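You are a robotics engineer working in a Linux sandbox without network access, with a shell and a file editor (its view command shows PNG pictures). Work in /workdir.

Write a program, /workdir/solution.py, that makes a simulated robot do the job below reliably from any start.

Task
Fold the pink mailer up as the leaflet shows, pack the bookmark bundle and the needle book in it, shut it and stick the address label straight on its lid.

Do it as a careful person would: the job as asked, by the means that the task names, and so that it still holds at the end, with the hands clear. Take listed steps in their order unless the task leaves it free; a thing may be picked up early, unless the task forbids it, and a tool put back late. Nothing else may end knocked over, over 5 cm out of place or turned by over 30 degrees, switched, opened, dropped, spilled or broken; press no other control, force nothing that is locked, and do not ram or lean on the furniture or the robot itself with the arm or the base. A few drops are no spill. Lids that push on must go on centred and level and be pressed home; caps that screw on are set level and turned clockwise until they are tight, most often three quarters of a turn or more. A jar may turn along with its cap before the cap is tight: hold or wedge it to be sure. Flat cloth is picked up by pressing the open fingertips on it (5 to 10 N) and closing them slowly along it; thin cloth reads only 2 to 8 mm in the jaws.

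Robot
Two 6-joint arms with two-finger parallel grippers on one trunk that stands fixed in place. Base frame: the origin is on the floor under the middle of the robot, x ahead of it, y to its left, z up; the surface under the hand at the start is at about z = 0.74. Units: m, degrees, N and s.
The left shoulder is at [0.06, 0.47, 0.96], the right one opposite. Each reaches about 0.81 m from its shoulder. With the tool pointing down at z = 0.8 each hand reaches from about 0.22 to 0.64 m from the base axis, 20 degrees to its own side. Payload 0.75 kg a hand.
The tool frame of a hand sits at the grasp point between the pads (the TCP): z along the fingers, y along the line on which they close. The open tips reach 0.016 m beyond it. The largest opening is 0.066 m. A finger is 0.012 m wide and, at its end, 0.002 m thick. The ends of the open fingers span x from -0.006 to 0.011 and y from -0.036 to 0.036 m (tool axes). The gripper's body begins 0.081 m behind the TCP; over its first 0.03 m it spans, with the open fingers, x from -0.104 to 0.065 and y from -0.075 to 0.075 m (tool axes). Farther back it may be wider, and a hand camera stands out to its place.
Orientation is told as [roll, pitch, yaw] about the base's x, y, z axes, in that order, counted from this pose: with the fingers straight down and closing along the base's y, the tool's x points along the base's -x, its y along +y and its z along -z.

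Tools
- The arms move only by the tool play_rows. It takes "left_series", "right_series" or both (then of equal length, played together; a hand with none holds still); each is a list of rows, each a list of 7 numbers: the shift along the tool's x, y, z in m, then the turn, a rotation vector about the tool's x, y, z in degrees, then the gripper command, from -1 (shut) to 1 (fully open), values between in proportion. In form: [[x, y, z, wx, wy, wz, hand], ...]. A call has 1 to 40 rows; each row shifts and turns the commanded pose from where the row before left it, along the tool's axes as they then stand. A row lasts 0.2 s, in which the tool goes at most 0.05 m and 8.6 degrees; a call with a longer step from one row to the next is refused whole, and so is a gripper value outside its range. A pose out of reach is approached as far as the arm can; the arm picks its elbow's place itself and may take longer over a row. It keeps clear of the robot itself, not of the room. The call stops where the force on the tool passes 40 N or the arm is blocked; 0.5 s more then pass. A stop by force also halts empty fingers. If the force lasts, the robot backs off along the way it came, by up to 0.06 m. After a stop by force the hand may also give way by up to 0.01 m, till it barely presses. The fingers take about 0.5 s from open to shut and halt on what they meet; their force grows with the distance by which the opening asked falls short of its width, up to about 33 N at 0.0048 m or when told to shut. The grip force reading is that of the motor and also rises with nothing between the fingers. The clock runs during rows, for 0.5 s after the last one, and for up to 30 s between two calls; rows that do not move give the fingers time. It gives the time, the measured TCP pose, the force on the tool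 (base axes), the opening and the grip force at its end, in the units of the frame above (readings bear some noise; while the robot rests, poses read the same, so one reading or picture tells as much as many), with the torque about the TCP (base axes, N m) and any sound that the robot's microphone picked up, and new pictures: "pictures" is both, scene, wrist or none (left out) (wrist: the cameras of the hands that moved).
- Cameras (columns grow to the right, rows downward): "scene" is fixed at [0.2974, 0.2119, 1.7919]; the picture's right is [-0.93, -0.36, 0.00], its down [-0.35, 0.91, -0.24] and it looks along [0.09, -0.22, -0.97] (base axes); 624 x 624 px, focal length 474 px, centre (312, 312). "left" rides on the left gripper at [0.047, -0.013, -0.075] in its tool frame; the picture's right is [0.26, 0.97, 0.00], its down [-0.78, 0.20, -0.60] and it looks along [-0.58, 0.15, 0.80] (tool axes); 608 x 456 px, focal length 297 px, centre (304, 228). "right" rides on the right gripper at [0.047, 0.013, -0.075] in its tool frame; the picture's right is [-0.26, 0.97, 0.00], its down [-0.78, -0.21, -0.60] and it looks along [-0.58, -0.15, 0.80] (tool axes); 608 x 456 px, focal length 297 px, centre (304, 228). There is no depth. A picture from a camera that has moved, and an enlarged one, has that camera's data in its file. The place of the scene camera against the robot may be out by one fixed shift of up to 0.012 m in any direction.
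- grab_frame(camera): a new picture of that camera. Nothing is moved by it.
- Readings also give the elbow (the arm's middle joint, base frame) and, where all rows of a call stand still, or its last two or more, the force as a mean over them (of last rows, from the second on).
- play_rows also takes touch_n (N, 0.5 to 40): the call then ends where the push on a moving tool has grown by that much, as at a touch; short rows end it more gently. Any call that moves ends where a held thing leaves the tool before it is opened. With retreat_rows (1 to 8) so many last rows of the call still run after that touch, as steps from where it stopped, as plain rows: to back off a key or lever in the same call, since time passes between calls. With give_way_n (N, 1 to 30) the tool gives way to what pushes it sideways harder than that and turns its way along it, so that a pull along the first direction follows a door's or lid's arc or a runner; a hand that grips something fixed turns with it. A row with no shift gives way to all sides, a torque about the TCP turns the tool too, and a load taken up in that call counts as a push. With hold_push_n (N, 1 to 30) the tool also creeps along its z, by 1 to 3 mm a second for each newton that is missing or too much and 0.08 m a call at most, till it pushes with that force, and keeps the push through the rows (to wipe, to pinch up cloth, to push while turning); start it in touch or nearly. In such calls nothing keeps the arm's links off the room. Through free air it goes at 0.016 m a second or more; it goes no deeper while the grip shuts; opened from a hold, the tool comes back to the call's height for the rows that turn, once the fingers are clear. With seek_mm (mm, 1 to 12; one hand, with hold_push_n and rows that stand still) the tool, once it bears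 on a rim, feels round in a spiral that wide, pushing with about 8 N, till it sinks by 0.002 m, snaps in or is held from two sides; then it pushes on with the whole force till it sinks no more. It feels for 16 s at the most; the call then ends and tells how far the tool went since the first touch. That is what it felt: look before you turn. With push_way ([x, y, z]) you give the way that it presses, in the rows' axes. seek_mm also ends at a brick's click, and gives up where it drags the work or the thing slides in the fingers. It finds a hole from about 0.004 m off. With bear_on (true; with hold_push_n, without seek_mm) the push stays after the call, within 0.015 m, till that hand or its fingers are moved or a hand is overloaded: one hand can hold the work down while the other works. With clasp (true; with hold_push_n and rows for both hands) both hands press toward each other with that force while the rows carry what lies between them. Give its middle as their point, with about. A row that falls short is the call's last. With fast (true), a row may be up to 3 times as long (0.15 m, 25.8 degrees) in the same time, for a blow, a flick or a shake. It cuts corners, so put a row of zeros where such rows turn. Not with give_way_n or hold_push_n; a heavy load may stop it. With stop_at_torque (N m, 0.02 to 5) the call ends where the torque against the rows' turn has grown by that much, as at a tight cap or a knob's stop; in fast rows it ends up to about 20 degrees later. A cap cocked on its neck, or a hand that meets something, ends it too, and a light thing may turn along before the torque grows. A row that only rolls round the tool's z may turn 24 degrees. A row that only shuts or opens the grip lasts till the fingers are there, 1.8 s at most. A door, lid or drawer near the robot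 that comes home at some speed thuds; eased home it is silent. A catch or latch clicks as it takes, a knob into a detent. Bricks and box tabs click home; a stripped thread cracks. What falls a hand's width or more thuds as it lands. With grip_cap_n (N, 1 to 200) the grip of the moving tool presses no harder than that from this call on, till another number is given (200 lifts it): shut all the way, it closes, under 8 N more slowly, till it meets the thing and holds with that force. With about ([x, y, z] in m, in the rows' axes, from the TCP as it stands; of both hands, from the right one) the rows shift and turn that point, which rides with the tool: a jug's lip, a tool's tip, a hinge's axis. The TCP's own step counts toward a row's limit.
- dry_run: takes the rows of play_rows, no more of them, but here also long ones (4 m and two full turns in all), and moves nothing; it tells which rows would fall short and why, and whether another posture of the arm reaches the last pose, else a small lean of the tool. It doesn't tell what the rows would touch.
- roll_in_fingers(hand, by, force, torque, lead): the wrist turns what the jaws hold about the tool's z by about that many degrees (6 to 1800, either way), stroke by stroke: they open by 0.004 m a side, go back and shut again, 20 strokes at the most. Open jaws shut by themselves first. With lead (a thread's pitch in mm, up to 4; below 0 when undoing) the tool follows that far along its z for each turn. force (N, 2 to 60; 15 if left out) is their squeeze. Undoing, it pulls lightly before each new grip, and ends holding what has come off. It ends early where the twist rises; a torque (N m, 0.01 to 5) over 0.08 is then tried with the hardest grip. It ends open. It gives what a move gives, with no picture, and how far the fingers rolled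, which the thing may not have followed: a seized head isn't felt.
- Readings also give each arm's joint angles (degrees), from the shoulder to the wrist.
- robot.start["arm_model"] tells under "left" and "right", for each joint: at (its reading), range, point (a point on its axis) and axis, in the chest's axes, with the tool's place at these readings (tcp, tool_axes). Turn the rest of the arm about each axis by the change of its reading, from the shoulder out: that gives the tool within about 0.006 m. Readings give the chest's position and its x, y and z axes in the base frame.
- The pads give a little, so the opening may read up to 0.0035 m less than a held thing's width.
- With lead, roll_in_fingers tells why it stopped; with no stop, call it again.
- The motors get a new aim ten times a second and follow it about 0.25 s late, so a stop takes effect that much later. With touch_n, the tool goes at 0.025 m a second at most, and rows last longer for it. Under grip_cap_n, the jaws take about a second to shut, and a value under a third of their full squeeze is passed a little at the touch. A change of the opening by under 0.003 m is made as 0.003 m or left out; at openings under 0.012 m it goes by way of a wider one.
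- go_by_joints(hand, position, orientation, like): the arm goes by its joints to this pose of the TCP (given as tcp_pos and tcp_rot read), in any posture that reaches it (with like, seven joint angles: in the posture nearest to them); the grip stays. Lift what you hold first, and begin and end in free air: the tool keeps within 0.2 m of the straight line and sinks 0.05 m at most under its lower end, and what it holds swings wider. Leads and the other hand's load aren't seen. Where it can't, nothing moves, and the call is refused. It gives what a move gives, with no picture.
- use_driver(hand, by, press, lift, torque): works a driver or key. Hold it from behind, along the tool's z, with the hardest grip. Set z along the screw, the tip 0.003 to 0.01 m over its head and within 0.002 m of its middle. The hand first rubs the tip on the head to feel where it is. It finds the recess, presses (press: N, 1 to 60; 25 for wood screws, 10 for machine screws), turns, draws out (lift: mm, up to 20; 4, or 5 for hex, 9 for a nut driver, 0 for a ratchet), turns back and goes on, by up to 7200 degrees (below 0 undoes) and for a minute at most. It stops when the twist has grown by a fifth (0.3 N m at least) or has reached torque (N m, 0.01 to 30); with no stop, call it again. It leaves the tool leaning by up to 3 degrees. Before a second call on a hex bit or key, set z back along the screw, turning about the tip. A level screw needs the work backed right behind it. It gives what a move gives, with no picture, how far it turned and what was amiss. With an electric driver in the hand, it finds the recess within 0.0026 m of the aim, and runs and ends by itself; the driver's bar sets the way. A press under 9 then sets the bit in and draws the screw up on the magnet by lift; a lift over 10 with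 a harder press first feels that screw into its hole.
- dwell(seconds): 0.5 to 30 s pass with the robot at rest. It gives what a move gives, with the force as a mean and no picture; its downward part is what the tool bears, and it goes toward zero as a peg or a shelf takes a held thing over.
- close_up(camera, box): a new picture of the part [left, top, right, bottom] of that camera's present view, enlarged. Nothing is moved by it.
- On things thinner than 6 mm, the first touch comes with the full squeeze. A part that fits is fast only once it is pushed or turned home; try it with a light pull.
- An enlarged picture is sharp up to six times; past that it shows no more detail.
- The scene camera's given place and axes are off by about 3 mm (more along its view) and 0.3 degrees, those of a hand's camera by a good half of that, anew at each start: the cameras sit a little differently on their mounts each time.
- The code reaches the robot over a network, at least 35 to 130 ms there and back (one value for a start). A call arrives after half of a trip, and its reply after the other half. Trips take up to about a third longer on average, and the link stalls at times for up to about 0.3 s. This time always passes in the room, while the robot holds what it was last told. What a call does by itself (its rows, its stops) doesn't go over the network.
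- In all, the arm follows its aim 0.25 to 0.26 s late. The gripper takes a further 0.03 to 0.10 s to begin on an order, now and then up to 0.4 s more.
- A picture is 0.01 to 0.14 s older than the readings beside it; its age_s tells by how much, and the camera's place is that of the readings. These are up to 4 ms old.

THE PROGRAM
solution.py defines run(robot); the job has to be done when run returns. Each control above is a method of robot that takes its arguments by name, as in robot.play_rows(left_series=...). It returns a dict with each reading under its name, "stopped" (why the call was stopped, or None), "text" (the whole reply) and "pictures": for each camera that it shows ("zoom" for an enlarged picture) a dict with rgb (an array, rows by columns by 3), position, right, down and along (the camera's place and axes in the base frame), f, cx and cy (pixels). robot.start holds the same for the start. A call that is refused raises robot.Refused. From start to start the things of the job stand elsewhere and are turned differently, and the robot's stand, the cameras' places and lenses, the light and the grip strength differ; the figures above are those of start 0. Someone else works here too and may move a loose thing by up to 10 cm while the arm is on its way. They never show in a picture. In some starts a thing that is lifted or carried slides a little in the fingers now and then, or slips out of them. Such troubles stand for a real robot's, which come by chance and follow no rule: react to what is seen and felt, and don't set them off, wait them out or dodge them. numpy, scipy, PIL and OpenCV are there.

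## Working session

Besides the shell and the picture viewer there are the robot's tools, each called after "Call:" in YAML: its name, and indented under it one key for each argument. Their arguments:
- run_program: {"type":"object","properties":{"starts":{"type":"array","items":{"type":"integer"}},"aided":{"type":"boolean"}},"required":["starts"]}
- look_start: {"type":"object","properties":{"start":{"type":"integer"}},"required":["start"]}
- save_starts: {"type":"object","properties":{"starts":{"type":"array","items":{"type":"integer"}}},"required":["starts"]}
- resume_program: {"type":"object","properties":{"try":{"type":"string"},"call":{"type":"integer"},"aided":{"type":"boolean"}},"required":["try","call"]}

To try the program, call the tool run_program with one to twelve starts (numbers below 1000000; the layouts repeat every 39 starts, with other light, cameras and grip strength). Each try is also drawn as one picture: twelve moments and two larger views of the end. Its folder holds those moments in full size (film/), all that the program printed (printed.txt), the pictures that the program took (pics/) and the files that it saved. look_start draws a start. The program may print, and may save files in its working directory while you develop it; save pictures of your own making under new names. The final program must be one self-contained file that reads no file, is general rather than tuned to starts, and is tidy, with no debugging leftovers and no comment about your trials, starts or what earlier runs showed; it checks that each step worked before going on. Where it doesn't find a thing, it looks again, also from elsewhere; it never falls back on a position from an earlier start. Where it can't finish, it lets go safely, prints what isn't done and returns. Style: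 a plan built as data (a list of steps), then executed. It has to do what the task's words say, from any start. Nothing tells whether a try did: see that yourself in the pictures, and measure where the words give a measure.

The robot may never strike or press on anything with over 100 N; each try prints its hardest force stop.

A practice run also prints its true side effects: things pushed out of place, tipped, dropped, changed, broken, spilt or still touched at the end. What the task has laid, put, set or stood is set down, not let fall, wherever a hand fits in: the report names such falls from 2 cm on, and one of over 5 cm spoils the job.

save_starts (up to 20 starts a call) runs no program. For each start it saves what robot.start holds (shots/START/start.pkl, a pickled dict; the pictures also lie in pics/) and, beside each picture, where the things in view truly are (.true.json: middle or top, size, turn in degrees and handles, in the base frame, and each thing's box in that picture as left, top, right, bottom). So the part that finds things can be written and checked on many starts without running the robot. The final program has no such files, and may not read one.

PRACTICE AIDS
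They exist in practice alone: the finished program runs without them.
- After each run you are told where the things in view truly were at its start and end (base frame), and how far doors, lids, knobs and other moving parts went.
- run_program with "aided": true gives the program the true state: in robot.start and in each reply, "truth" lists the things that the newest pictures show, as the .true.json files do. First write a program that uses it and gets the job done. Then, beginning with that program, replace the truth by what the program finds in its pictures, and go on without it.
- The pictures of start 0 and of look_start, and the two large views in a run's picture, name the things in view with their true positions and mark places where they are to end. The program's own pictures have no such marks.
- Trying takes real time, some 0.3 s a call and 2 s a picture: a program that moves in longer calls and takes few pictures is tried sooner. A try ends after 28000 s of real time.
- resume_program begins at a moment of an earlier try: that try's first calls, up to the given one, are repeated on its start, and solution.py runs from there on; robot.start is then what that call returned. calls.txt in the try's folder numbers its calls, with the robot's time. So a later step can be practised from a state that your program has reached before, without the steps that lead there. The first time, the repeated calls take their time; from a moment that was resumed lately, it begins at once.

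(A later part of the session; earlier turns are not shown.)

```bash
cd /workdir && cat src/c_mailer.py src/d_room.py
```

```text
## The mailer
TABLE=740
THICK=2.8
LETTER={'left':'L ','right':'R '}
def mirrored(half): return half+[(-x,y) for x,y in half[::-1]]
def make_panels():
    """For each panel: its parent, a point on its crease, the way from there into it, and its outline when flat."""
    ear=[(87.4,54.5),(130.5,54.5),(134.6,58.8),(134.6,92.3),(109.5,106.7),(87.4,108.2)]
    panels={'base':(None,None,None,mirrored([(90.8,-51.5),(90.8,51.5)])),
     'front':('base',(0,-51.5),(0,-1),mirrored([(.01,-99.3),(5.5,-100.8),(9.5,-104.8),(11,-110.3),(88,-110.3),(88,-51.5)])),
     'back':('base',(0,51.5),(0,1),mirrored([(88,51.5),(88,110.5)])),
     'lid':('back',(0,110.5),(0,1),mirrored([(80,110.5),(80,209.9)])),
     'tuck':('lid',(0,209.9),(0,1),mirrored([(74.8,209.9),(74.8,241),(73,248.8),(68.2,255.8),(61.2,260.3),(53,262)]))}
    for h in HANDS:
        side,sg=LETTER[h],SIDE[h]
        flaps=[('front ear','front',87.4,[(x,-y) for x,y in ear[::-1]]),('back ear','back',87.4,ear),
         ('outer','base',90.8,[(90.8,-53),(149.8,-53),(149.8,53),(90.8,53)]),('top',side+'outer',149.8,[(149.8,-48.7),(156.6,-48.7),(156.6,48.7),(149.8,48.7)]),
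         ('inner',side+'top',156.6,[(156.6,-48.4),(213.3,-45.6),(213.3,-10),(216.2,-8),(216.2,8),(213.3,10),(213.3,45.6),(156.6,48.4)]),
         ('wing','lid',79.5,[(79.5,112),(86.5,113.7),(94.7,117),(102.7,122.2),(112.7,131.6),(120.6,141.6),(129.1,155),(129.1,185.5),(79.5,203)])]
        for name,parent,crease,polygon in flaps: panels[side+name]=(parent,(sg*crease,0),(sg,0),[(sg*x,y) for x,y in polygon][::sg])
    return panels
PANELS=make_panels()
def folded(name,folds):
    """Takes points of the flat panel to where they are with these crease angles."""
    parent,point,way,_=PANELS[name]
    if parent is None: return np.eye(4)
    crease=shift(*point,THICK/2)
    return folded(parent,folds)@crease@pose(R=rotation(folds.get(name,0)*np.array([way[1],-way[0],0])))@inv(crease)
def fill(polygon,step=8):
    low,high=np.min(polygon,0),np.max(polygon,0); grid=np.mgrid[low[0]:high[0]:step,low[1]:high[1]:step].reshape(2,-1).T
    inside=[p for p in grid if cv2.pointPolygonTest(np.array(polygon,'f4'),tuple(p.tolist()),False)>=0]; points=np.vstack([*inside,outline(polygon,step)[0]])
    return np.c_[points,np.full(len(points),THICK/2)]
CARD={name:fill(panel[3]) for name,panel in PANELS.items()}
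def card_points(folds): return np.vstack([at(folded(name,folds),points) for name,points in CARD.items()])
def on_table(x,y,yaw): return shift(x,y,TABLE)@Rz(yaw)
## Room for the hands
def shell(x,y,z,step=14):
    """Points on the faces of a box."""
    axes=[np.linspace(a,b,int((b-a)/step)+2) for a,b in(x,y,z)]; points=np.array(np.meshgrid(*axes)).reshape(3,-1).T
    return points[np.any([np.isin(points[:,i],axes[i][[0,-1]]) for i in range(3)],0)]
def finger_points():
    points=[]
    for depth in(0,10,22,36,53,70,85):
        across=np.linspace(np.interp(depth,[0,75],[-5.8,-32]),np.interp(depth,[0,55,70],[5.8,16,26]),2+depth//30)
        points+=[(x,y,-depth) for x in across for y in(0,np.interp(depth,[0,53,70],[2.2,24,26]))]
    return np.array(points)
FINGER=finger_points()
BODY=np.vstack([shell((-32,20),(-77,77),(-117,-88)),shell((20,62),(-30,30),(-108,-83)),shell((-122,-60),(-27,27),(-155,-110)),shell((-30,26),(-28,28),(-235,-117),20)])
FOREARM=shell((-25,25),(-25,25),(-300,10),25)
PLATFORM=(shift(-130,0,825),np.array([300,700,40]))  # what the arms stand on: middle and half sizes
def fingers(width): one=FINGER+[0,max(width,0)/2,0]; return np.vstack([one,one*[1,-1,1]])
def arm_points(h,q,width):
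    frames=links(h,q); return np.vstack([at(frames[5]@TIP,np.vstack([fingers(width),BODY])),at(frames[3],FOREARM)])
def box_room(box,points):
    d=np.abs(at(inv(box[0]),points))-box[1]; return (np.linalg.norm(np.maximum(d,0),axis=1)+np.minimum(d.max(1),0)).min()
def leaflet_room(rig,points):
    """The leaflet leans away from the far end of the work area."""
    return ((points-[rig.far_end,0,TABLE])@[-sind(60),0,cosd(60)]).min()
def ease(rig,h,poses,avoid=None,touch=None,width=66):
    """Rates how much room and reach a hand has along these poses, and tells which way its wrist must bend.

    avoid holds further points to keep away from; touch names a thing that the fingers may meet.
    """
    poses=[x.pose if isinstance(x,To) else x for x in poses]
    path=[between(A,B,t) for A,B in zip(poses,poses[1:]) for t in(0,.25,.5,.75)]+poses[-1:]; postures=[ik(h,T@inv(TIP)) for T in path]
    if not all(postures): return -99,0
    q=np.array(postures)-rig.arm[h].offset
    spare=np.min([np.minimum(q-LIMITS[:,0],LIMITS[:,1]-q).min(2),np.abs(q[...,4])-10,(q[...,2]-25)/2],0).min(0)
    spare[np.abs(np.diff(q,axis=0,prepend=q[:1])).max((0,2))>90]=-50
    body,tips=[np.vstack([at(T,points) for T in path[::2]]) for points in(BODY,fingers(width))]
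    room=[box_room(PLATFORM,body),2*(body[:,2].min()-TABLE),leaflet_room(rig,body)+25]+[box_room(box,body) for box in rig.things.values()]+[3*box_room(box,tips) for name,box in rig.things.items() if name!=touch]
    if avoid is not None: room.append(avoid.query(np.vstack([body,tips]),distance_upper_bound=60)[0].min()-8)
    way=np.argmax(np.minimum(spare,12)+4*(np.array([1,-1])*rig.arm[h].q_wanted[4]>0))
    return min(2*spare.max(),*room),(1,-1)[way]
def first_good(options,rate,enough=16):
    """The rating and the first option that rates well enough, or else the best one."""
    best=(-np.inf,None)
    for option in options:
        rating=rate(option)
        if rating>=enough: return enough,option
        if rating>best[0]: best=rating,option
    return best
def place_for(rig,work):
    """A rating and a place for the mailer with room for work: pairs of a hand and poses in the mailer's frame."""
    card=card_points(rig.folds); best=[-np.inf]
    grid=[(x,y,yaw) for x in(370,355,385,340,305,290) for y in range(-100,221,10) for yaw in(-90,-100,-80,-110)]
    grid.sort(key=lambda p:2*abs(p[0]-370)+abs(p[1]-rig.mailer[1,3])+5*abs(p[2]+90))
    def rate(M,rating):
        for h,poses in work:
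            if rating<=best[0]: break
            rating=min(rating,ease(rig,h,[M@T for T in poses])[0])
        best[0]=max(best[0],rating)
        return rating
    def card_room(M): return 3*min(leaflet_room(rig,at(M,card)),*[box_room(box,at(M,card)) for box in rig.things.values()])
    here=rate(rig.mailer,99)
    if here>=10: return 21,rig.mailer
    rating,place=first_good((on_table(*p) for p in grid),lambda M:rate(M,card_room(M)),20)
    return (rating,place) if rating>here+3 else (here,rig.mailer)
def handier(rig,work):
    """The hand for which work(hand) finds the better place."""
    return max(HANDS,key=lambda h:place_for(rig,work(h))[0])
def room_test(rig,h):
    """A function that tells how far a posture of this arm keeps from everything."""
    other=rig.arm[OTHER[h]]; arm=cKDTree(arm_points(other.h,other.q_wanted+other.offset,other.opening))
    card=cKDTree(at(rig.mailer,card_points(rig.folds)))
    def room(q,width):
        points=arm_points(h,q+rig.arm[h].offset,width)
        return min(card.query(points,distance_upper_bound=40)[0].min(),arm.query(points,distance_upper_bound=60)[0].min()-15,points[:,2].min()-TABLE,leaflet_room(rig,points),
                   box_room(PLATFORM,points[:-len(FOREARM)]),*[box_room(box,points) for box in rig.things.values()])
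    return room
def travel(rig,h,T,bend=0,width=None,then=()):
    """Takes a free hand to T by the shortest of some routes that keeps clear of everything."""
    arm=rig.arm[h]; arm.offset=arm.usual_offset; room=room_test(rig,h); outward=-SIDE[h]; width=arm.width if width is None else width
    start,end=arm.q_wanted,arm.solve(T,bend=bend)
    def exits(q):
        yield []
        here=arm.tip(q)
        for way_out in(up(here,60),back(here,60),shift(0,60*outward,70)@here,shift(-50,40*outward,80)@here,up(back(here,70),80),shift(-30,130*outward,130)@here):
            try: near=arm.solve(way_out,q)
            except OutOfReach: continue
            if np.abs(near-q).max()<60: yield [near]
    def aside(q): return np.r_[-8*outward,-5,100,q[3:]]
    pairs=[(a,b) for a in exits(start) for b in exits(end)]
    routes=[[*a,*b,end] for a,b in pairs]+[[*a,aside((a or [start])[0]),aside((b or [end])[0]),*b,end] for a,b in pairs]
    routes.sort(key=lambda route:np.abs(np.diff([start,*route],axis=0)*[2,2,2,1,1,.5]).max(1).sum()+10*len(route))
    ends=[(arm.tip(q)[:3,3],room(q,width)-3) for q in(start,end)]; legs={}
    def needed(q): return min(25,*[there+.2*np.linalg.norm(arm.tip(q)[:3,3]-place) for place,there in ends])
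    def margin(route):
        for a,b in zip([start,*route],route):
            key=a.tobytes()+b.tobytes()
            if key not in legs: legs[key]=min(room(q,width)-needed(q) for q in arm.swing(a,b))
            yield legs[key]
    spare,route=first_good(routes,lambda route:min(margin(route)),0)
    dev('tight way',h,round(spare),when=spare<0)
    rig.move(h,Grip(width,3 if width<arm.width else 1),*map(Swing,route),*then,speed=100,free=True)
```

```bash
cd /workdir && cat src/f_hold.py src/g_fold.py
```

```text
## Holding and moving the mailer
# Hand poses are written for the right hand in the mailer's frame; sg = -1 mirrors them for the left one.
def posed(frame,sg,point,along,closing,camera,offset=0):
    mirror=np.array([sg,1,1]); return frame@hand(mirror*point,mirror*along,mirror*closing,mirror*camera,offset)
def stand(M,sg,point,tilt,azimuth,roll):
    """Shut fingers on a point, leaning toward azimuth (0: their own side, 90: the lid)."""
    along=lean(tilt,azimuth); top=-lean(90-tilt,azimuth+180)
    camera=cosd(roll)*top+sind(roll)*np.array([-sind(azimuth),cosd(azimuth),0]); T=posed(M,sg,np.array(point,float),along,np.cross(along,camera),camera)
    return up(T,np.abs(T[2,:2])@[5.8,2.2])
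def wall_grip(M,sg):
    """Fingers astride the side wall that is nearest, from above."""
    return posed(M,sg,np.array([87.4,-6,20]),lean(28,-90)-.05*EX,EX,EY)
def approach(rig,h,poses,width,*angles,then=()):
    """Takes a hand to the first of the poses that it is to go through, and looks at the mailer once more."""
    let_go(rig,h); start=poses[0].pose if isinstance(poses[0],To) else poses[0]
    travel(rig,h,start,ease(rig,h,poses)[1],width,then); rig.settle(h); look(rig,*angles)
def pinch(rig,h,thickness,what,*way,slack=2.5,**how):
    """Shuts the fingers and checks that they hold something this thick."""
    arm=rig.arm[h]; arm.held_width=thickness; rig.move(h,*way,Grip(0,5),**how)
    dev('pinch',what,round(arm.opening,1))
    if abs(arm.opening-thickness)>slack: raise Trouble(f'the fingers missed the {what}')
def unpinch(rig,h,width,*then,**how):
    rig.arm[h].held_width=0; rig.move(h,Push(0),Grip(width),*then,grip_cap_n=200,**how)
def hold_floor(rig,h,spot,force=25,onward=()):
    """One hand pins the mailer to the table."""
    arm=rig.arm[h]
    if arm.holds==spot: return
    T=stand(rig.mailer,SIDE[h],*spot); approach(rig,h,[up(T,40),T,*onward],0,then=[up(T,12)])
    T=stand(rig.mailer,SIDE[h],*spot); rig.move(h,up(T,6),T,Push(force),speed=20); arm.holds=spot; dev('hold',h,force=h)
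    if arm.lag()[2]<-8: raise Trouble(f'the {h} hand did not get down on the mailer')
def hold_wall(rig,h):
    """One hand takes the mailer by a side wall."""
    arm=rig.arm[h]
    if arm.holds=='wall': return
    park(rig,OTHER[h]); T=wall_grip(rig.mailer,SIDE[h]); approach(rig,h,[back(T,62),T],30)
    T=wall_grip(rig.mailer,SIDE[h]); rig.move(h,back(T,45),T); arm.holds='wall'; pinch(rig,h,9.6,'side wall')
def let_go(rig,h):
    arm=rig.arm[h]; holds,arm.holds=arm.holds,None
    if holds=='wall': unpinch(rig,h,28,back(arm.goal(),62))
    elif holds: rig.move(h,Push(0),back(arm.goal(),25),speed=100)
PARKED={h:stand(on_table(300,0,-90),SIDE[h],(400,0,170),5,30,90) for h in HANDS}
def is_parked(rig,h): return apart(PARKED[h],rig.arm[h].goal())[0]<15
def park(rig,h):
    let_go(rig,h)
    if not is_parked(rig,h): travel(rig,h,PARKED[h],1,then=[] if rig.arm[h].carries else [Grip(66,1)])
def drag(rig,hands,goal):
    """Slides the mailer over the mat with these hands, which pull against the friction of their own push."""
    start=rig.mailer; length,angle=apart(start,goal); shares=np.linspace(0,1,int(max(length/10,angle/3))+4)[1:]; states={h:[] for h in hands}
    for h in hands:
        arm=rig.arm[h]; grip=inv(start)@arm.goal(); q=arm.q_wanted; way=((goal-start)@grip)[:3,3]; pull=-.45*arm.force[2]*way/(np.linalg.norm(way)+3)
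        for t in shares:
            q=arm.solve(between(start,goal,t)@grip,q); states[h].append((q,arm.width,arm.force+pull))
    rig.mailer=goal; rig.play(states,wait=2)
    for h in hands: dev('dragged',h,force=h)
def best_spot(rig,h,spots,folds,goal=None):
    """A spot for shut fingers that keeps the hand clear of the card with these folds, and that it can take to goal."""
    card=at(rig.mailer,card_points(folds)); raised=cKDTree(np.vstack([card[card[:,2]>TABLE+12],[0,0,0]]))
    def rate(spot):
        T=stand(rig.mailer,SIDE[h],*spot); end=T if goal is None else stand(goal,SIDE[h],*spot)
        return min(ease(rig,h,[up(T,40),T,end],width=0)[0],ease(rig,h,[T],raised,width=0)[0])
    rating,spot=first_good(spots,rate); dev('spot',h,round(rating),spot); dev('tight spot',h,round(rating),spot,when=rating<8)
    return spot
SLIDE_SPOTS=[((x,y,3),tilt,azimuth,roll) for x,y in((170,0),(120,0),(110,75),(105,160)) for tilt in(15,30,42) for azimuth in(0,45,-45,80) for roll in(0,90,-90,180)]
def slide(rig,goal):
    """Both hands press on the flat sides of the blank and slide it to goal."""
    for h in HANDS: park(rig,h)
    for h in HANDS: spot=best_spot(rig,h,SLIDE_SPOTS,rig.folds,goal); hold_floor(rig,h,spot,14,[stand(goal,SIDE[h],*spot)])
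    drag(rig,HANDS,goal)
    for h in HANDS: let_go(rig,h)
def make_room(rig,work,holder=None):
    """Moves the mailer, if need be, to where there is room for the work: by the holder's wall, if that stands."""
    look(rig)
    for _ in range(2):
        rating,goal=place_for(rig,work+([(holder,[wall_grip(np.eye(4),SIDE[holder])])] if holder else []))
        dev('place',round(rating),goal[:2,3],round(yaw_of(goal)),when=goal is not rig.mailer); dev('tight place',round(rating),when=rating<9)
        if goal is rig.mailer: return
        if holder: hold_wall(rig,holder); rig.move(holder,Push(1)); drag(rig,[holder],goal); rig.move(holder,Push(22))
        else: slide(rig,goal)
        look(rig,slack=4); length,angle=apart(goal,rig.mailer)
        if length<8 and angle<3: return
def pin(rig,h,spot,work,force=25):
    """Makes room for the work and has this hand pin the mailer's base."""
    if rig.arm[h].holds!=spot: make_room(rig,[*work,(h,[stand(np.eye(4),SIDE[h],*spot)])]); park(rig,OTHER[h]); hold_floor(rig,h,spot,force); look(rig)
SIDE_SPOT=((55,-4,3),32,-5,-140)
def steady(rig,h,*works):
    """Makes room for these runs of poses of one hand, and has the other one hold the mailer."""
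    holder=OTHER[h]; work=[(h,poses) for poses in works]
    if rig.folds[LETTER[holder]+'outer']<80: return pin(rig,holder,SIDE_SPOT,work)
    make_room(rig,work,holder); hold_wall(rig,holder)
    if rig.arm[holder].force[2]>-20: rig.move(holder,Push(22)); look(rig)
def withdraw(rig):
    """After a mishap, takes the hands out of the mailer: first the working one, then the one that holds it."""
    for h in sorted(HANDS,key=lambda h:rig.arm[h].holds is not None):
        arm=rig.arm[h]
        try:
            if arm.holds: let_go(rig,h)
            elif arm.carries and arm.carries.name in ITEMS: put_back(rig,h)
            elif not arm.carries and room_test(rig,h)(arm.q,arm.opening)<15:
                arm.resync(); unpinch(rig,h,max(arm.opening,min(arm.opening+25,40)),back(arm.goal(),60))
        except Trouble as trouble: print(f'While drawing back: {trouble}.')
## Folding
Edge=namedtuple('Edge','point outward span camera grip angle')
WING_EDGE=Edge((129.1,168),EX,56,EY,6,24)
EAR_EDGE=Edge((134.6,-77),EX,53,EY,6,28)
SIDE_EDGE=Edge((213.3,-22),EX,58,-EY,11,29)
def pry_pose(M,sg,edge,angle,width,side=0):
    """The inner fingertip stands beside a crease; the hand is turned about it by angle and leans sideways by side."""
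    out=edge.outward; along=(sind(angle)*out-cosd(angle)*EZ)*cosd(side)+sind(side)*edge.camera
    T=posed(M,sg,np.array([*edge.point,2.6])-edge.span*out,along,cosd(angle)*out+sind(angle)*EZ,edge.camera,-width/2)
    return T@shift(-5.8*np.sign(side),0,0)
def pry_poses(M,sg,edge,side=0):
    down=pry_pose(M,sg,edge,-2,edge.span+8,side); return [up(down,40),down,pry_pose(M,sg,edge,edge.angle,edge.span,side)]
def pry(rig,h,name,edge):
    """Starts a flat flap: one fingertip stands beside its crease, the other takes its cut edge and lifts it."""
    arm=rig.arm[h]; width=min(66,edge.span+9); side=first_good((0,15,25,35),lambda side:ease(rig,h,pry_poses(rig.mailer,SIDE[h],edge,side))[0])[1]
    def place(angle,width): return pry_pose(rig.mailer,SIDE[h],edge,angle,width,side)
    for roll in(-2,-2.7,-1.3):
        approach(rig,h,pry_poses(rig.mailer,SIDE[h],edge,side),width,name,then=[up(place(roll,width),14)])
        if rig.folds[name]>=6: return
        rig.move(h,up(place(roll,width),6),place(roll,width),Push(2.5*edge.grip+4),speed=20); dev('lag',arm.lag().round(1))
        arm.held_width=edge.span; rig.move(h,To(place(roll,edge.span+1),0),Grip(0,8),grip_cap_n=edge.grip); span=arm.opening; dev('pinch',name,round(span,1))
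        if abs(span-edge.span)<7:
            arm.q_wanted=arm.solve(place(roll,span)); rig.folds[name]=edge.angle
            rig.move(h,place(edge.angle,span),turn=15,wait=2); dev('pried',round(arm.opening,1),angles=name); rig.folds[name]=4
        arm.held_width=0; rig.move(h,Push(1.5*edge.grip)); rig.move(h,To(arm.goal(),66,.8*arm.force),Push(0),up(arm.goal(),30),grip_cap_n=200); look(rig,name,slack=3)
        if rig.folds[name]>=6: return
    raise Trouble(f'the {name} does not come up')
Key=namedtuple('Key','angle x radius depth slope swing width')
def wall_pose(M,sg,wall,key):
    """The pad behind a long wall: its tip at x, radius from the crease and depth into the card."""
    out=EY if wall=='back' else -EY; along=-cosd(key.slope)*(cosd(key.swing)*EX+sind(key.swing)*out)-sind(key.slope)*EZ
    return posed(M@folded(wall,{wall:key.angle}),sg,key.x*EX+(51.5+key.radius)*out+key.depth*EZ,along,EZ,out-.3*EX,-key.width/2)
def wall_keys(*rows): return [Key(*row) for row in rows]
def key_at(keys,angle): return Key(angle,*[np.interp(angle,[key.angle for key in keys],column) for column in list(zip(*keys))[1:]])
UNDER_WING=wall_keys((0,135,116,2,42,-12,66),(0,118,116,2,42,-12,66))
UNDER_EAR=wall_keys((0,150,26,5,42,-15,66),(1,124,26,4,42,-15,66),(0,105,42,5,44,-15,66))
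OVERFOLD={'back':wall_keys((2,68,110,3,36,-10,66),(15,68,100,-3,26,-4,66),(30,72,82,0,12,8,66),(45,72,66,0,4,20,50),(60,72,53,0,0,28,20),(74,72,50,0,0,25,20),(88,72,50,0,-2,25,20),(103,72,50,0,-8,25,24),(119,72,50,0,-16,25,28),(130,72,50,0,-24,20,28),(141,72,50,0,-34,15,28),(150,72,50,0,-44,10,28),(157,72,50,0,-49,5,28),(158,72,50,0,-49,5,28)),
 'front':wall_keys((45,58,52,0,10,22,50),(63,52,52,0,1,30,28),(77,48,52,0,-4,30,28),(91,48,52,0,-8,30,28),(105,48,52,0,-15,30,29),(118,48,52,0,-21,30,30),(131,48,52,0,-27,30,31),(141,48,52,0,-33,30,31),(146,48,52,0,-37,30,31),(146.1,48,52,0,-37,30,31))}
LIFT_BACK=OVERFOLD['back'][:6]
LIFT_SPOTS=[((10,y,3),tilt,azimuth,roll) for y in(-5,12) for tilt in(35,48,18) for azimuth in(-30,-5,-55,15) for roll in(0,-30,30,-70)]
EAR_SPOT=((30,0,3),20,-25,-120)
OVERFOLD_SPOT={'back':((0,-18,3),38,-75,-90),'front':((72,21,3),45,0,100)}
def crease_moment(wall,angle):
    """What it takes to bend a long wall this far for the first time, in N mm."""
    return 14*min(angle,.45*angle+4.4)+np.interp(angle,[122,138,158],[0,200,500] if wall=='back' else [0,0,300])
def push_wall(rig,h,wall,keys,rest=None,inward=0,across=0):
    """Pushes a long wall through these keys with the force that its crease needs, adding to it where the hand lags."""
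    arm=rig.arm[h]; extra=0
    for key in keys:
        R=(rig.mailer@folded(wall,{wall:key.angle}))[:3,:3]; rig.folds[wall]=key.angle
        need=(crease_moment(wall,key.angle) if rest is None else 14*(key.angle-rest))/key.radius
        force=R@[-SIDE[h]*across*need*sind(key.angle)**2,-inward if wall=='back' else inward,need+extra+1e-3]
        rig.move(h,To(wall_pose(rig.mailer,SIDE[h],wall,key),key.width,force),speed=40,turn=15); extra=np.clip(extra+.8*arm.lacking(R[:,2]),-3,7)
        dev('push',key.angle,round(extra,1),force=h)
def way_behind(keys,angle,ear=0):
    """The keys that bring a finger from the side behind a long wall and its ear, which stand at these angles."""
    key=key_at(keys,angle-2)._replace(width=50); high=key._replace(depth=min(0,47*sind(ear))-8,slope=key.slope+6,swing=max(key.swing,32))
    return [high._replace(x=150),high._replace(x=115),key._replace(depth=-5)]
def reach_behind(rig,h,wall,keys):
    """Brings a finger behind a wall that stands partly raised; returns the keys that are still to go."""
    def way(): return way_behind(keys,rig.folds[wall],rig.folds[LETTER[h]+wall+' ear'])
    approach(rig,h,[wall_pose(rig.mailer,SIDE[h],wall,key) for key in way()+keys[-3:]],50,wall)
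    rig.move(h,*[wall_pose(rig.mailer,SIDE[h],wall,key) for key in way()])
    return [key for key in keys if key.angle>rig.folds[wall]+2]
def leave_wall(rig,h,wall,keys,angles,rest,ear):
    """Lets a long wall spring back through these angles, and takes the hand away from it."""
    push_wall(rig,h,wall,[key._replace(width=max(key.width,38)) for key in(key_at(keys,angle) for angle in angles)],rest); rig.folds.update({wall:rest-3,'L '+wall+' ear':ear,'R '+wall+' ear':ear})
    look(rig,slack=3); way=way_behind(keys,rest-3,ear); way[-1]=way[-1]._replace(depth=way[0].depth)
    rig.move(h,*[To(wall_pose(rig.mailer,SIDE[h],wall,key),46,(0,0,0)) for key in way[::-1]])
def overfold(rig,h,wall):
    """Bends a long wall far past upright and keeps it there a while, so that it springs back to upright."""
    keys=reach_behind(rig,h,wall,OVERFOLD[wall]); how=dict(inward=3.5,across=.6*(wall=='front'))
    if wall=='back': push_wall(rig,h,wall,keys,**how); rig.folds['lid']=-30
    else:
        for low,high,ears in((0,120,20),(120,135,0),(135,144,-15),(144,180,-30)):
            push_wall(rig,h,wall,[key for key in keys if low<key.angle<=high],**how); rig.folds.update({ear:min(ears,rig.folds[ear]) for ear in('L front ear','R front ear')}); look(rig,slack=3)
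    dev('overfolded',angles=wall); rig.call('dwell',seconds=30); dev('held',angles=wall)
    leave_wall(rig,h,wall,OVERFOLD[wall],(125,91),88,-22)
def ear_pinch(M,sg,wall_angle,ear_angle,swing,width=THICK):
    """The pads lie on the faces of a front ear, close to its crease."""
    ear='LR'[sg>0]+' front ear'; frame=M@folded(ear,{'front':wall_angle,ear:ear_angle})
    return posed(frame,sg,np.array([102,-93.5,0]),-cosd(swing)*EX+sind(swing)*EY,EZ,-EY,-width/2)
LIFT_FRONT=[(0,47,-15),(10,46,-12),(25,42,-3),(45,30,12),(70,18,24),(92,12,28)]
def lift_poses(M,h): return [wall_pose(M,SIDE[h],'back',key) for key in UNDER_WING+LIFT_BACK+way_behind(LIFT_BACK,33)[:1]]
def lift_work(h): return [(h,pry_poses(np.eye(4),SIDE[h],WING_EDGE,22)),(h,lift_poses(np.eye(4),h))]
def raise_back(rig):
    """Starts the back wall by way of a lid wing."""
    look(rig,'back','lid'); h=handier(rig,lift_work); holder=OTHER[h]; wing=LETTER[h]+'wing'; make_room(rig,lift_work(h)); park(rig,holder)
    spot=best_spot(rig,holder,LIFT_SPOTS,{'back':72})
    if rig.folds['back']<8:
        pry(rig,h,wing,WING_EDGE); poses=lift_poses(rig.mailer,h); travel(rig,h,up(poses[0],60),ease(rig,h,poses)[1]); hold_floor(rig,holder,spot,20); look(rig)
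        rig.move(h,up(lift_poses(rig.mailer,h)[0],6),free=True); rig.settle(h); keys=UNDER_WING+LIFT_BACK
    else:
        hold_floor(rig,holder,spot,20); keys=reach_behind(rig,h,'back',LIFT_BACK)
    push_wall(rig,h,'back',keys); dev('lifted',angles=('back','lid')); rig.folds[wing]=10; leave_wall(rig,h,'back',LIFT_BACK,(56,40),36,0)
def back_work(h):
    M=np.eye(4); sg=SIDE[h]; keys=OVERFOLD['back']; keys=way_behind(keys,33)+keys[3:6]+keys[7:-1:2]+way_behind(keys,85,-22)[::-2]
    return [(h,[wall_pose(M,sg,'back',key) for key in keys]),(OTHER[h],[stand(M,-sg,*OVERFOLD_SPOT['back'])]),*front_work()]
def front_work():
    M=np.eye(4); work=[('left',pry_poses(M,-1,EAR_EDGE)),('left',[wall_pose(M,-1,'front',UNDER_EAR[0])]+[ear_pinch(M,-1,*key) for key in LIFT_FRONT]),('left',[wall_pose(M,-1,'front',key) for key in way_behind(OVERFOLD['front'],43)[:1]+OVERFOLD['front'][:-1:3]])]
    return work+[('right',[stand(M,1,*spot)]) for spot in(EAR_SPOT,OVERFOLD_SPOT['front'])]
def stand_back(rig):
    look(rig,'back','lid'); h=handier(rig,back_work); pin(rig,OTHER[h],OVERFOLD_SPOT['back'],back_work(h),27); overfold(rig,h,'back')
def raise_front(rig):
    """Starts the front wall by its left ear."""
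    h='left'; ear='L front ear'; arm=rig.arm[h]; make_room(rig,front_work()); park(rig,'right'); look(rig,'front')
    if rig.folds['front']<7: pry(rig,h,ear,EAR_EDGE)
    keys=[key._replace(angle=max(key.angle,rig.folds['front']-3)) for key in UNDER_EAR]; lift=[key for key in LIFT_FRONT if key[0]>keys[0].angle+3]; start=(keys[0].angle,*LIFT_FRONT[0][1:])
    poses=[wall_pose(rig.mailer,-1,'front',key) for key in keys]+[ear_pinch(rig.mailer,-1,*key) for key in lift]
    travel(rig,h,shift(0,30,60)@poses[0],ease(rig,h,poses)[1],66); hold_floor(rig,'right',EAR_SPOT); look(rig)
    rig.move(h,up(wall_pose(rig.mailer,-1,'front',keys[0]),4),free=True); rig.settle(h)
    rig.folds[ear]=47; rig.move(h,*[wall_pose(rig.mailer,-1,'front',key) for key in keys],ear_pinch(rig.mailer,-1,*start,66),To(ear_pinch(rig.mailer,-1,*start,4),4),speed=40); pinch(rig,h,THICK,'front ear')
    for key in lift:
        rig.folds.update({'front':key[0],ear:key[1]}); normal=(rig.mailer@folded('front',rig.folds))[:3,2]
        rig.move(h,To(ear_pinch(rig.mailer,-1,*key),None,normal*crease_moment('front',key[0])/42),speed=40,turn=15); dev('lift',key[0],round(arm.opening,1),angles='front',force=h)
    rig.folds.update({'front':45,ear:20}); T=ear_pinch(rig.mailer,-1,45,22,16); rig.move(h,To(T,None,(0,0,0))); unpinch(rig,h,26,back(T,55))
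def stand_front(rig):
    hold_floor(rig,'right',OVERFOLD_SPOT['front'],26); overfold(rig,'left','front')
def wall_is_raised(rig,wall):
    look(rig,wall,'lid',slack=3); return rig.folds[wall]>=(26 if wall=='back' else 33)
def wall_stands(rig,wall):
    look(rig,wall,'lid',slack=3); return rig.folds[wall]>=79
# The fingers pass astride a long wall: x of the tips, how far the inner pad is before the card, the opening.
EAR_WAY=[(155,-32,14),(116,-32,14),(120,6,26),(110,26,34),(92,32,38),(76,31,37),(72,34,30),(65,28,24),(61,17,13)]
EAR_WAY_OUT=[(72,40,36),(80,46,43),(92,50,50),(110,46,50),(140,40,50)]
def ear_way(M,sg,wall,angle,keys): return [To(wall_pose(M,sg,wall,Key(angle,x,28,gap-width,0,32,width)),width) for x,gap,width in keys]
def fold_ear(rig,h,wall):
    """Sweeps an ear in with the inner finger and squeezes it toward its wall, so that it springs back to square."""
    ear=LETTER[h]+wall+' ear'; look(rig,'front','back',ear); steady(rig,h,*side_work(rig,h,'ears'))
    def way(keys): return ear_way(rig.mailer,SIDE[h],wall,rig.folds[wall],keys)
    def way_behind_ear(): gap=min(-24,47*sind(rig.folds[ear])-14); return [(x,gap,width) for x,_,width in EAR_WAY[:2]]
    approach(rig,h,way(way_behind_ear()+EAR_WAY[2:]),14,wall,ear)
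    for keys,angle,speed in((way_behind_ear()+EAR_WAY[2:6],100,50),(EAR_WAY[6:8],135,30),(EAR_WAY[8:],160,15)): rig.folds[ear]=angle; rig.move(h,*way(keys),speed=speed)
    rig.call('dwell',seconds=6); dev('squeezed',round(rig.arm[h].opening,1),angles=ear,force=h); rig.folds[ear]=94; rig.move(h,*way(EAR_WAY_OUT),speed=40)
def ear_is_in(rig,h,wall):
    ear=LETTER[h]+wall+' ear'; look(rig,ear); return rig.folds[ear]>80
def side_pose(M,sg,x,z,slope,camera,offset):
    """The fingers point in across a side of the blank and down by slope; the tip of one pad is at x, z."""
    return posed(M,sg,np.array([x,-3*(camera[1]<0),z]),-cosd(slope)*EX-sind(slope)*EZ,sind(slope)*EX-cosd(slope)*EZ,camera,offset)
def hook_way(M,sg,keys): return [side_pose(M,sg,x,z,slope,EY,33) for x,z,slope in keys]
def roll_way(M,sg,keys): return [To(side_pose(M,sg,x,z,slope,-EY,-width/2),width) for x,z,slope,width in keys]
HOOK=[(223,34,57),(223,4,57),(204,4,55),(189,14,46),(177,38,35),(151,69,28),(122,87,28),(92,92,28)]
UNHOOK=[(130,83,28),(165,60,30),(215,62,34)]
ROLL_UP=[(205,68,84,66),(170,76,80,66),(135,90,74,66),(100,88,72,66),(80,84,72,66)]
ROLL_IN=[(67,72,72,62),(61,56,72,52),(53,44,76,54),(62,39,84,42),(70,36,94,33),(73,34,101,29)]
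ROLL_SHUT=[(76,35,100,24),(80,36,94,16),(83,36,89,10),(83,39,86,10)]
ROLL_DOWN=[(83,28,91,10),(83,20,92,10),(83,13,92,10)]
def side_work(rig,h,stage):
    """The runs of poses for a stage of the work on one side; the left side is done in one place."""
    M=np.eye(4); sg=SIDE[h]
    stages={'ears':[[to.pose for to in ear_way(M,sg,wall,min(87,rig.folds[wall]),EAR_WAY[::2])] for wall in('front','back')],'pry':[pry_poses(M,sg,SIDE_EDGE)],
            'hook':[hook_way(M,sg,HOOK[1::2]+UNHOOK[-1:])],'roll':[[to.pose for to in roll_way(M,sg,ROLL_UP[::2]+ROLL_IN[2::3]+ROLL_DOWN[-1:])]]}
    return stages[stage] if h=='right' else sum(stages.values(),[])
def raise_side(rig,h):
    """Gets a finger under a side of the blank and breaks the crease of its outer wall."""
    side=LETTER[h]; sg=SIDE[h]
    steady(rig,h,*side_work(rig,h,'pry')); pry(rig,h,side+'inner',SIDE_EDGE); steady(rig,h,*side_work(rig,h,'hook'))
    way=hook_way(rig.mailer,sg,HOOK); approach(rig,h,way,66,then=[up(way[1],10)])
    way=hook_way(rig.mailer,sg,HOOK); rig.folds.update({side+'outer':84,side+'top':6,side+'inner':16}); rig.move(h,up(way[1],3),*way[1:],speed=50); dev('hooked',angles=side+'outer',force=h)
    rig.folds.update({side+'outer':44,side+'top':4,side+'inner':14}); rig.move(h,*hook_way(rig.mailer,sg,UNHOOK),speed=80)
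def side_is_raised(rig,h):
    side=LETTER[h]; look(rig,side+'outer',side+'inner'); return at(folded(side+'inner',rig.folds),(213*SIDE[h],0,0))[2]>76
def roll_side(rig,h):
    """Rolls a side over the ears, squeezes the double wall shut and slides down it till the tab clicks into its slot."""
    side=LETTER[h]; arm=rig.arm[h]; steady(rig,h,*side_work(rig,h,'roll'))
    def way(keys): return roll_way(rig.mailer,SIDE[h],keys)
    approach(rig,h,way(ROLL_UP+ROLL_IN+ROLL_DOWN),66); rig.clicked=False
    rig.folds.update({side+'outer':90,side+'top':10,side+'inner':23}); rig.move(h,*way(ROLL_UP),speed=50)
    rig.folds.update({side+'top':90,side+'inner':45,side+'front ear':90,side+'back ear':90})
    for to in way(ROLL_IN): rig.move(h,to,speed=30,turn=20); dev('roll',angles=(side+'outer',side+'top',side+'inner'),force=h)
    rig.folds[side+'inner']=90; arm.held_width=9.6
    for to in way(ROLL_SHUT):
        rig.move(h,To(to.pose,0),Grip(0),speed=10,turn=10,grip_cap_n=24); dev('shut',round(arm.opening,1),angles=(side+'outer',side+'top',side+'inner'),force=h)
        if arm.opening<10.5: break
    doubled=7<arm.opening<12; above,over,on_top=way([(84,75,90,10),(85.5,69,90,0),(85.5,62,90,0)])
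    for to in way(ROLL_DOWN):
        if rig.clicked or not doubled: break
        rig.move(h,to.pose,speed=15); dev('down',round(arm.opening,1),rig.clicked,angles=(side+'outer',side+'top',side+'inner'),force=h)
    unpinch(rig,h,24,above.pose)
    if doubled: rig.move(h,over,Grip(0,2)); rig.move(h,on_top,Push(30),Grip(0,2),Push(0),up(over.pose,10),speed=15); dev('pressed',rig.clicked,angles=(side+'outer',side+'top',side+'inner'))
    else: rig.folds.update({side+'outer':52,side+'top':55,side+'inner':55})
def side_is_locked(rig,h):
    outer=LETTER[h]+'outer'; look(rig,outer); return rig.folds[outer]>80
def turn_flap(rig,h,name,grip,angle,rest,seconds):
    """Pinches a flap of the lid and turns it by angle; grip gives the hand's pose for each angle of the flap."""
    start=rig.folds[name]; turns=np.linspace(start,angle,5)[1:]
    approach(rig,h,[back(grip(start),55),*map(grip,[start,*turns])],50,'lid',name); start=rig.folds[name]
    rig.move(h,back(grip(start),45),grip(start)); pinch(rig,h,THICK,name)
    for rig.folds[name] in turns: rig.move(h,grip(rig.folds[name]),turn=20)
    rig.call('dwell',seconds=seconds); dev('turned',angles=name); rig.folds[name]=rest
    rig.move(h,grip((angle+rest)/2),grip(rest+2)); unpinch(rig,h,30,back(grip(rest+2),58))
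def tuck_pose(M,folds,angle): return posed(M@folded('tuck',dict(folds,tuck=angle)),1,np.array([52,233.9,THICK/2]),-cosd(25)*EX-sind(25)*EY,EZ,EY)
def fold_tuck(rig):
    look(rig,'lid','tuck'); poses=[tuck_pose(np.eye(4),rig.folds,angle) for angle in(0,60,120)]; steady(rig,'right',[back(poses[0],55),*poses])
    turn_flap(rig,'right','tuck',lambda angle:tuck_pose(rig.mailer,rig.folds,angle),120,66,10)
def tuck_is_bent(rig):
    look(rig,'lid','tuck'); return rig.folds['tuck']>55
def wing_pose(M,sg,folds,angle):
    wing='LR'[sg>0]+' wing'; return posed(M@folded(wing,{**folds,wing:angle}),sg,np.array([99.5,160,THICK/2]),-sind(55)*EX-cosd(55)*EY,EZ,EY)
def lid_way(M,sg,folds,keys):
    """Both pads lie along the lid: x of their tips, how far the front one is before the card, the opening, the push."""
    frame=M@folded('lid',folds)
    return [To(posed(frame,sg,np.array([x,160.5,gap-width]),-cosd(35)*EX-sind(35)*EY,EZ,EY-.3*EX,-width/2),width,-sg*push*M[:3,0]) for x,gap,width,push in keys]
WING_WAY=[(140,28,40,0),(106,28,40,0),(94,36,48,3),(79,38,48,7),(65,35,41,8),(55,28,30,5),(48,18,17,0),(47,15,14,0)]
WING_WAY_OUT=[(56,36,40,0),(70,48,54,0),(84,54,62,0),(102,54,62,0),(140,46,62,0)]
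def fold_wing(rig,h):
    """Turns a wing of the lid in, then squeezes it toward the lid, so that it springs back to a little past square."""
    wing=LETTER[h]+'wing'; sg=SIDE[h]; look(rig,'lid',wing); turns=[wing_pose(np.eye(4),sg,rig.folds,angle) for angle in(0,55,108)]
    steady(rig,h,[back(turns[0],55),*turns],[to.pose for to in lid_way(np.eye(4),sg,rig.folds,WING_WAY[::3])])
    if rig.folds[wing]<45: turn_flap(rig,h,wing,lambda angle:wing_pose(rig.mailer,sg,rig.folds,angle),108,55,3)
    approach(rig,h,lid_way(rig.mailer,sg,rig.folds,WING_WAY),40,'lid')
    for to,rig.folds[wing] in zip(lid_way(rig.mailer,sg,rig.folds,WING_WAY),(55,55,70,90,110,130,150,156)): rig.move(h,to,speed=30)
    rig.call('dwell',seconds=5); dev('squeezed',angles=wing); rig.folds[wing]=96; rig.move(h,*lid_way(rig.mailer,sg,rig.folds,WING_WAY_OUT),speed=40)
def wing_is_in(rig,h):
    wing=LETTER[h]+'wing'; look(rig,'lid',wing); return rig.folds[wing]>88
```

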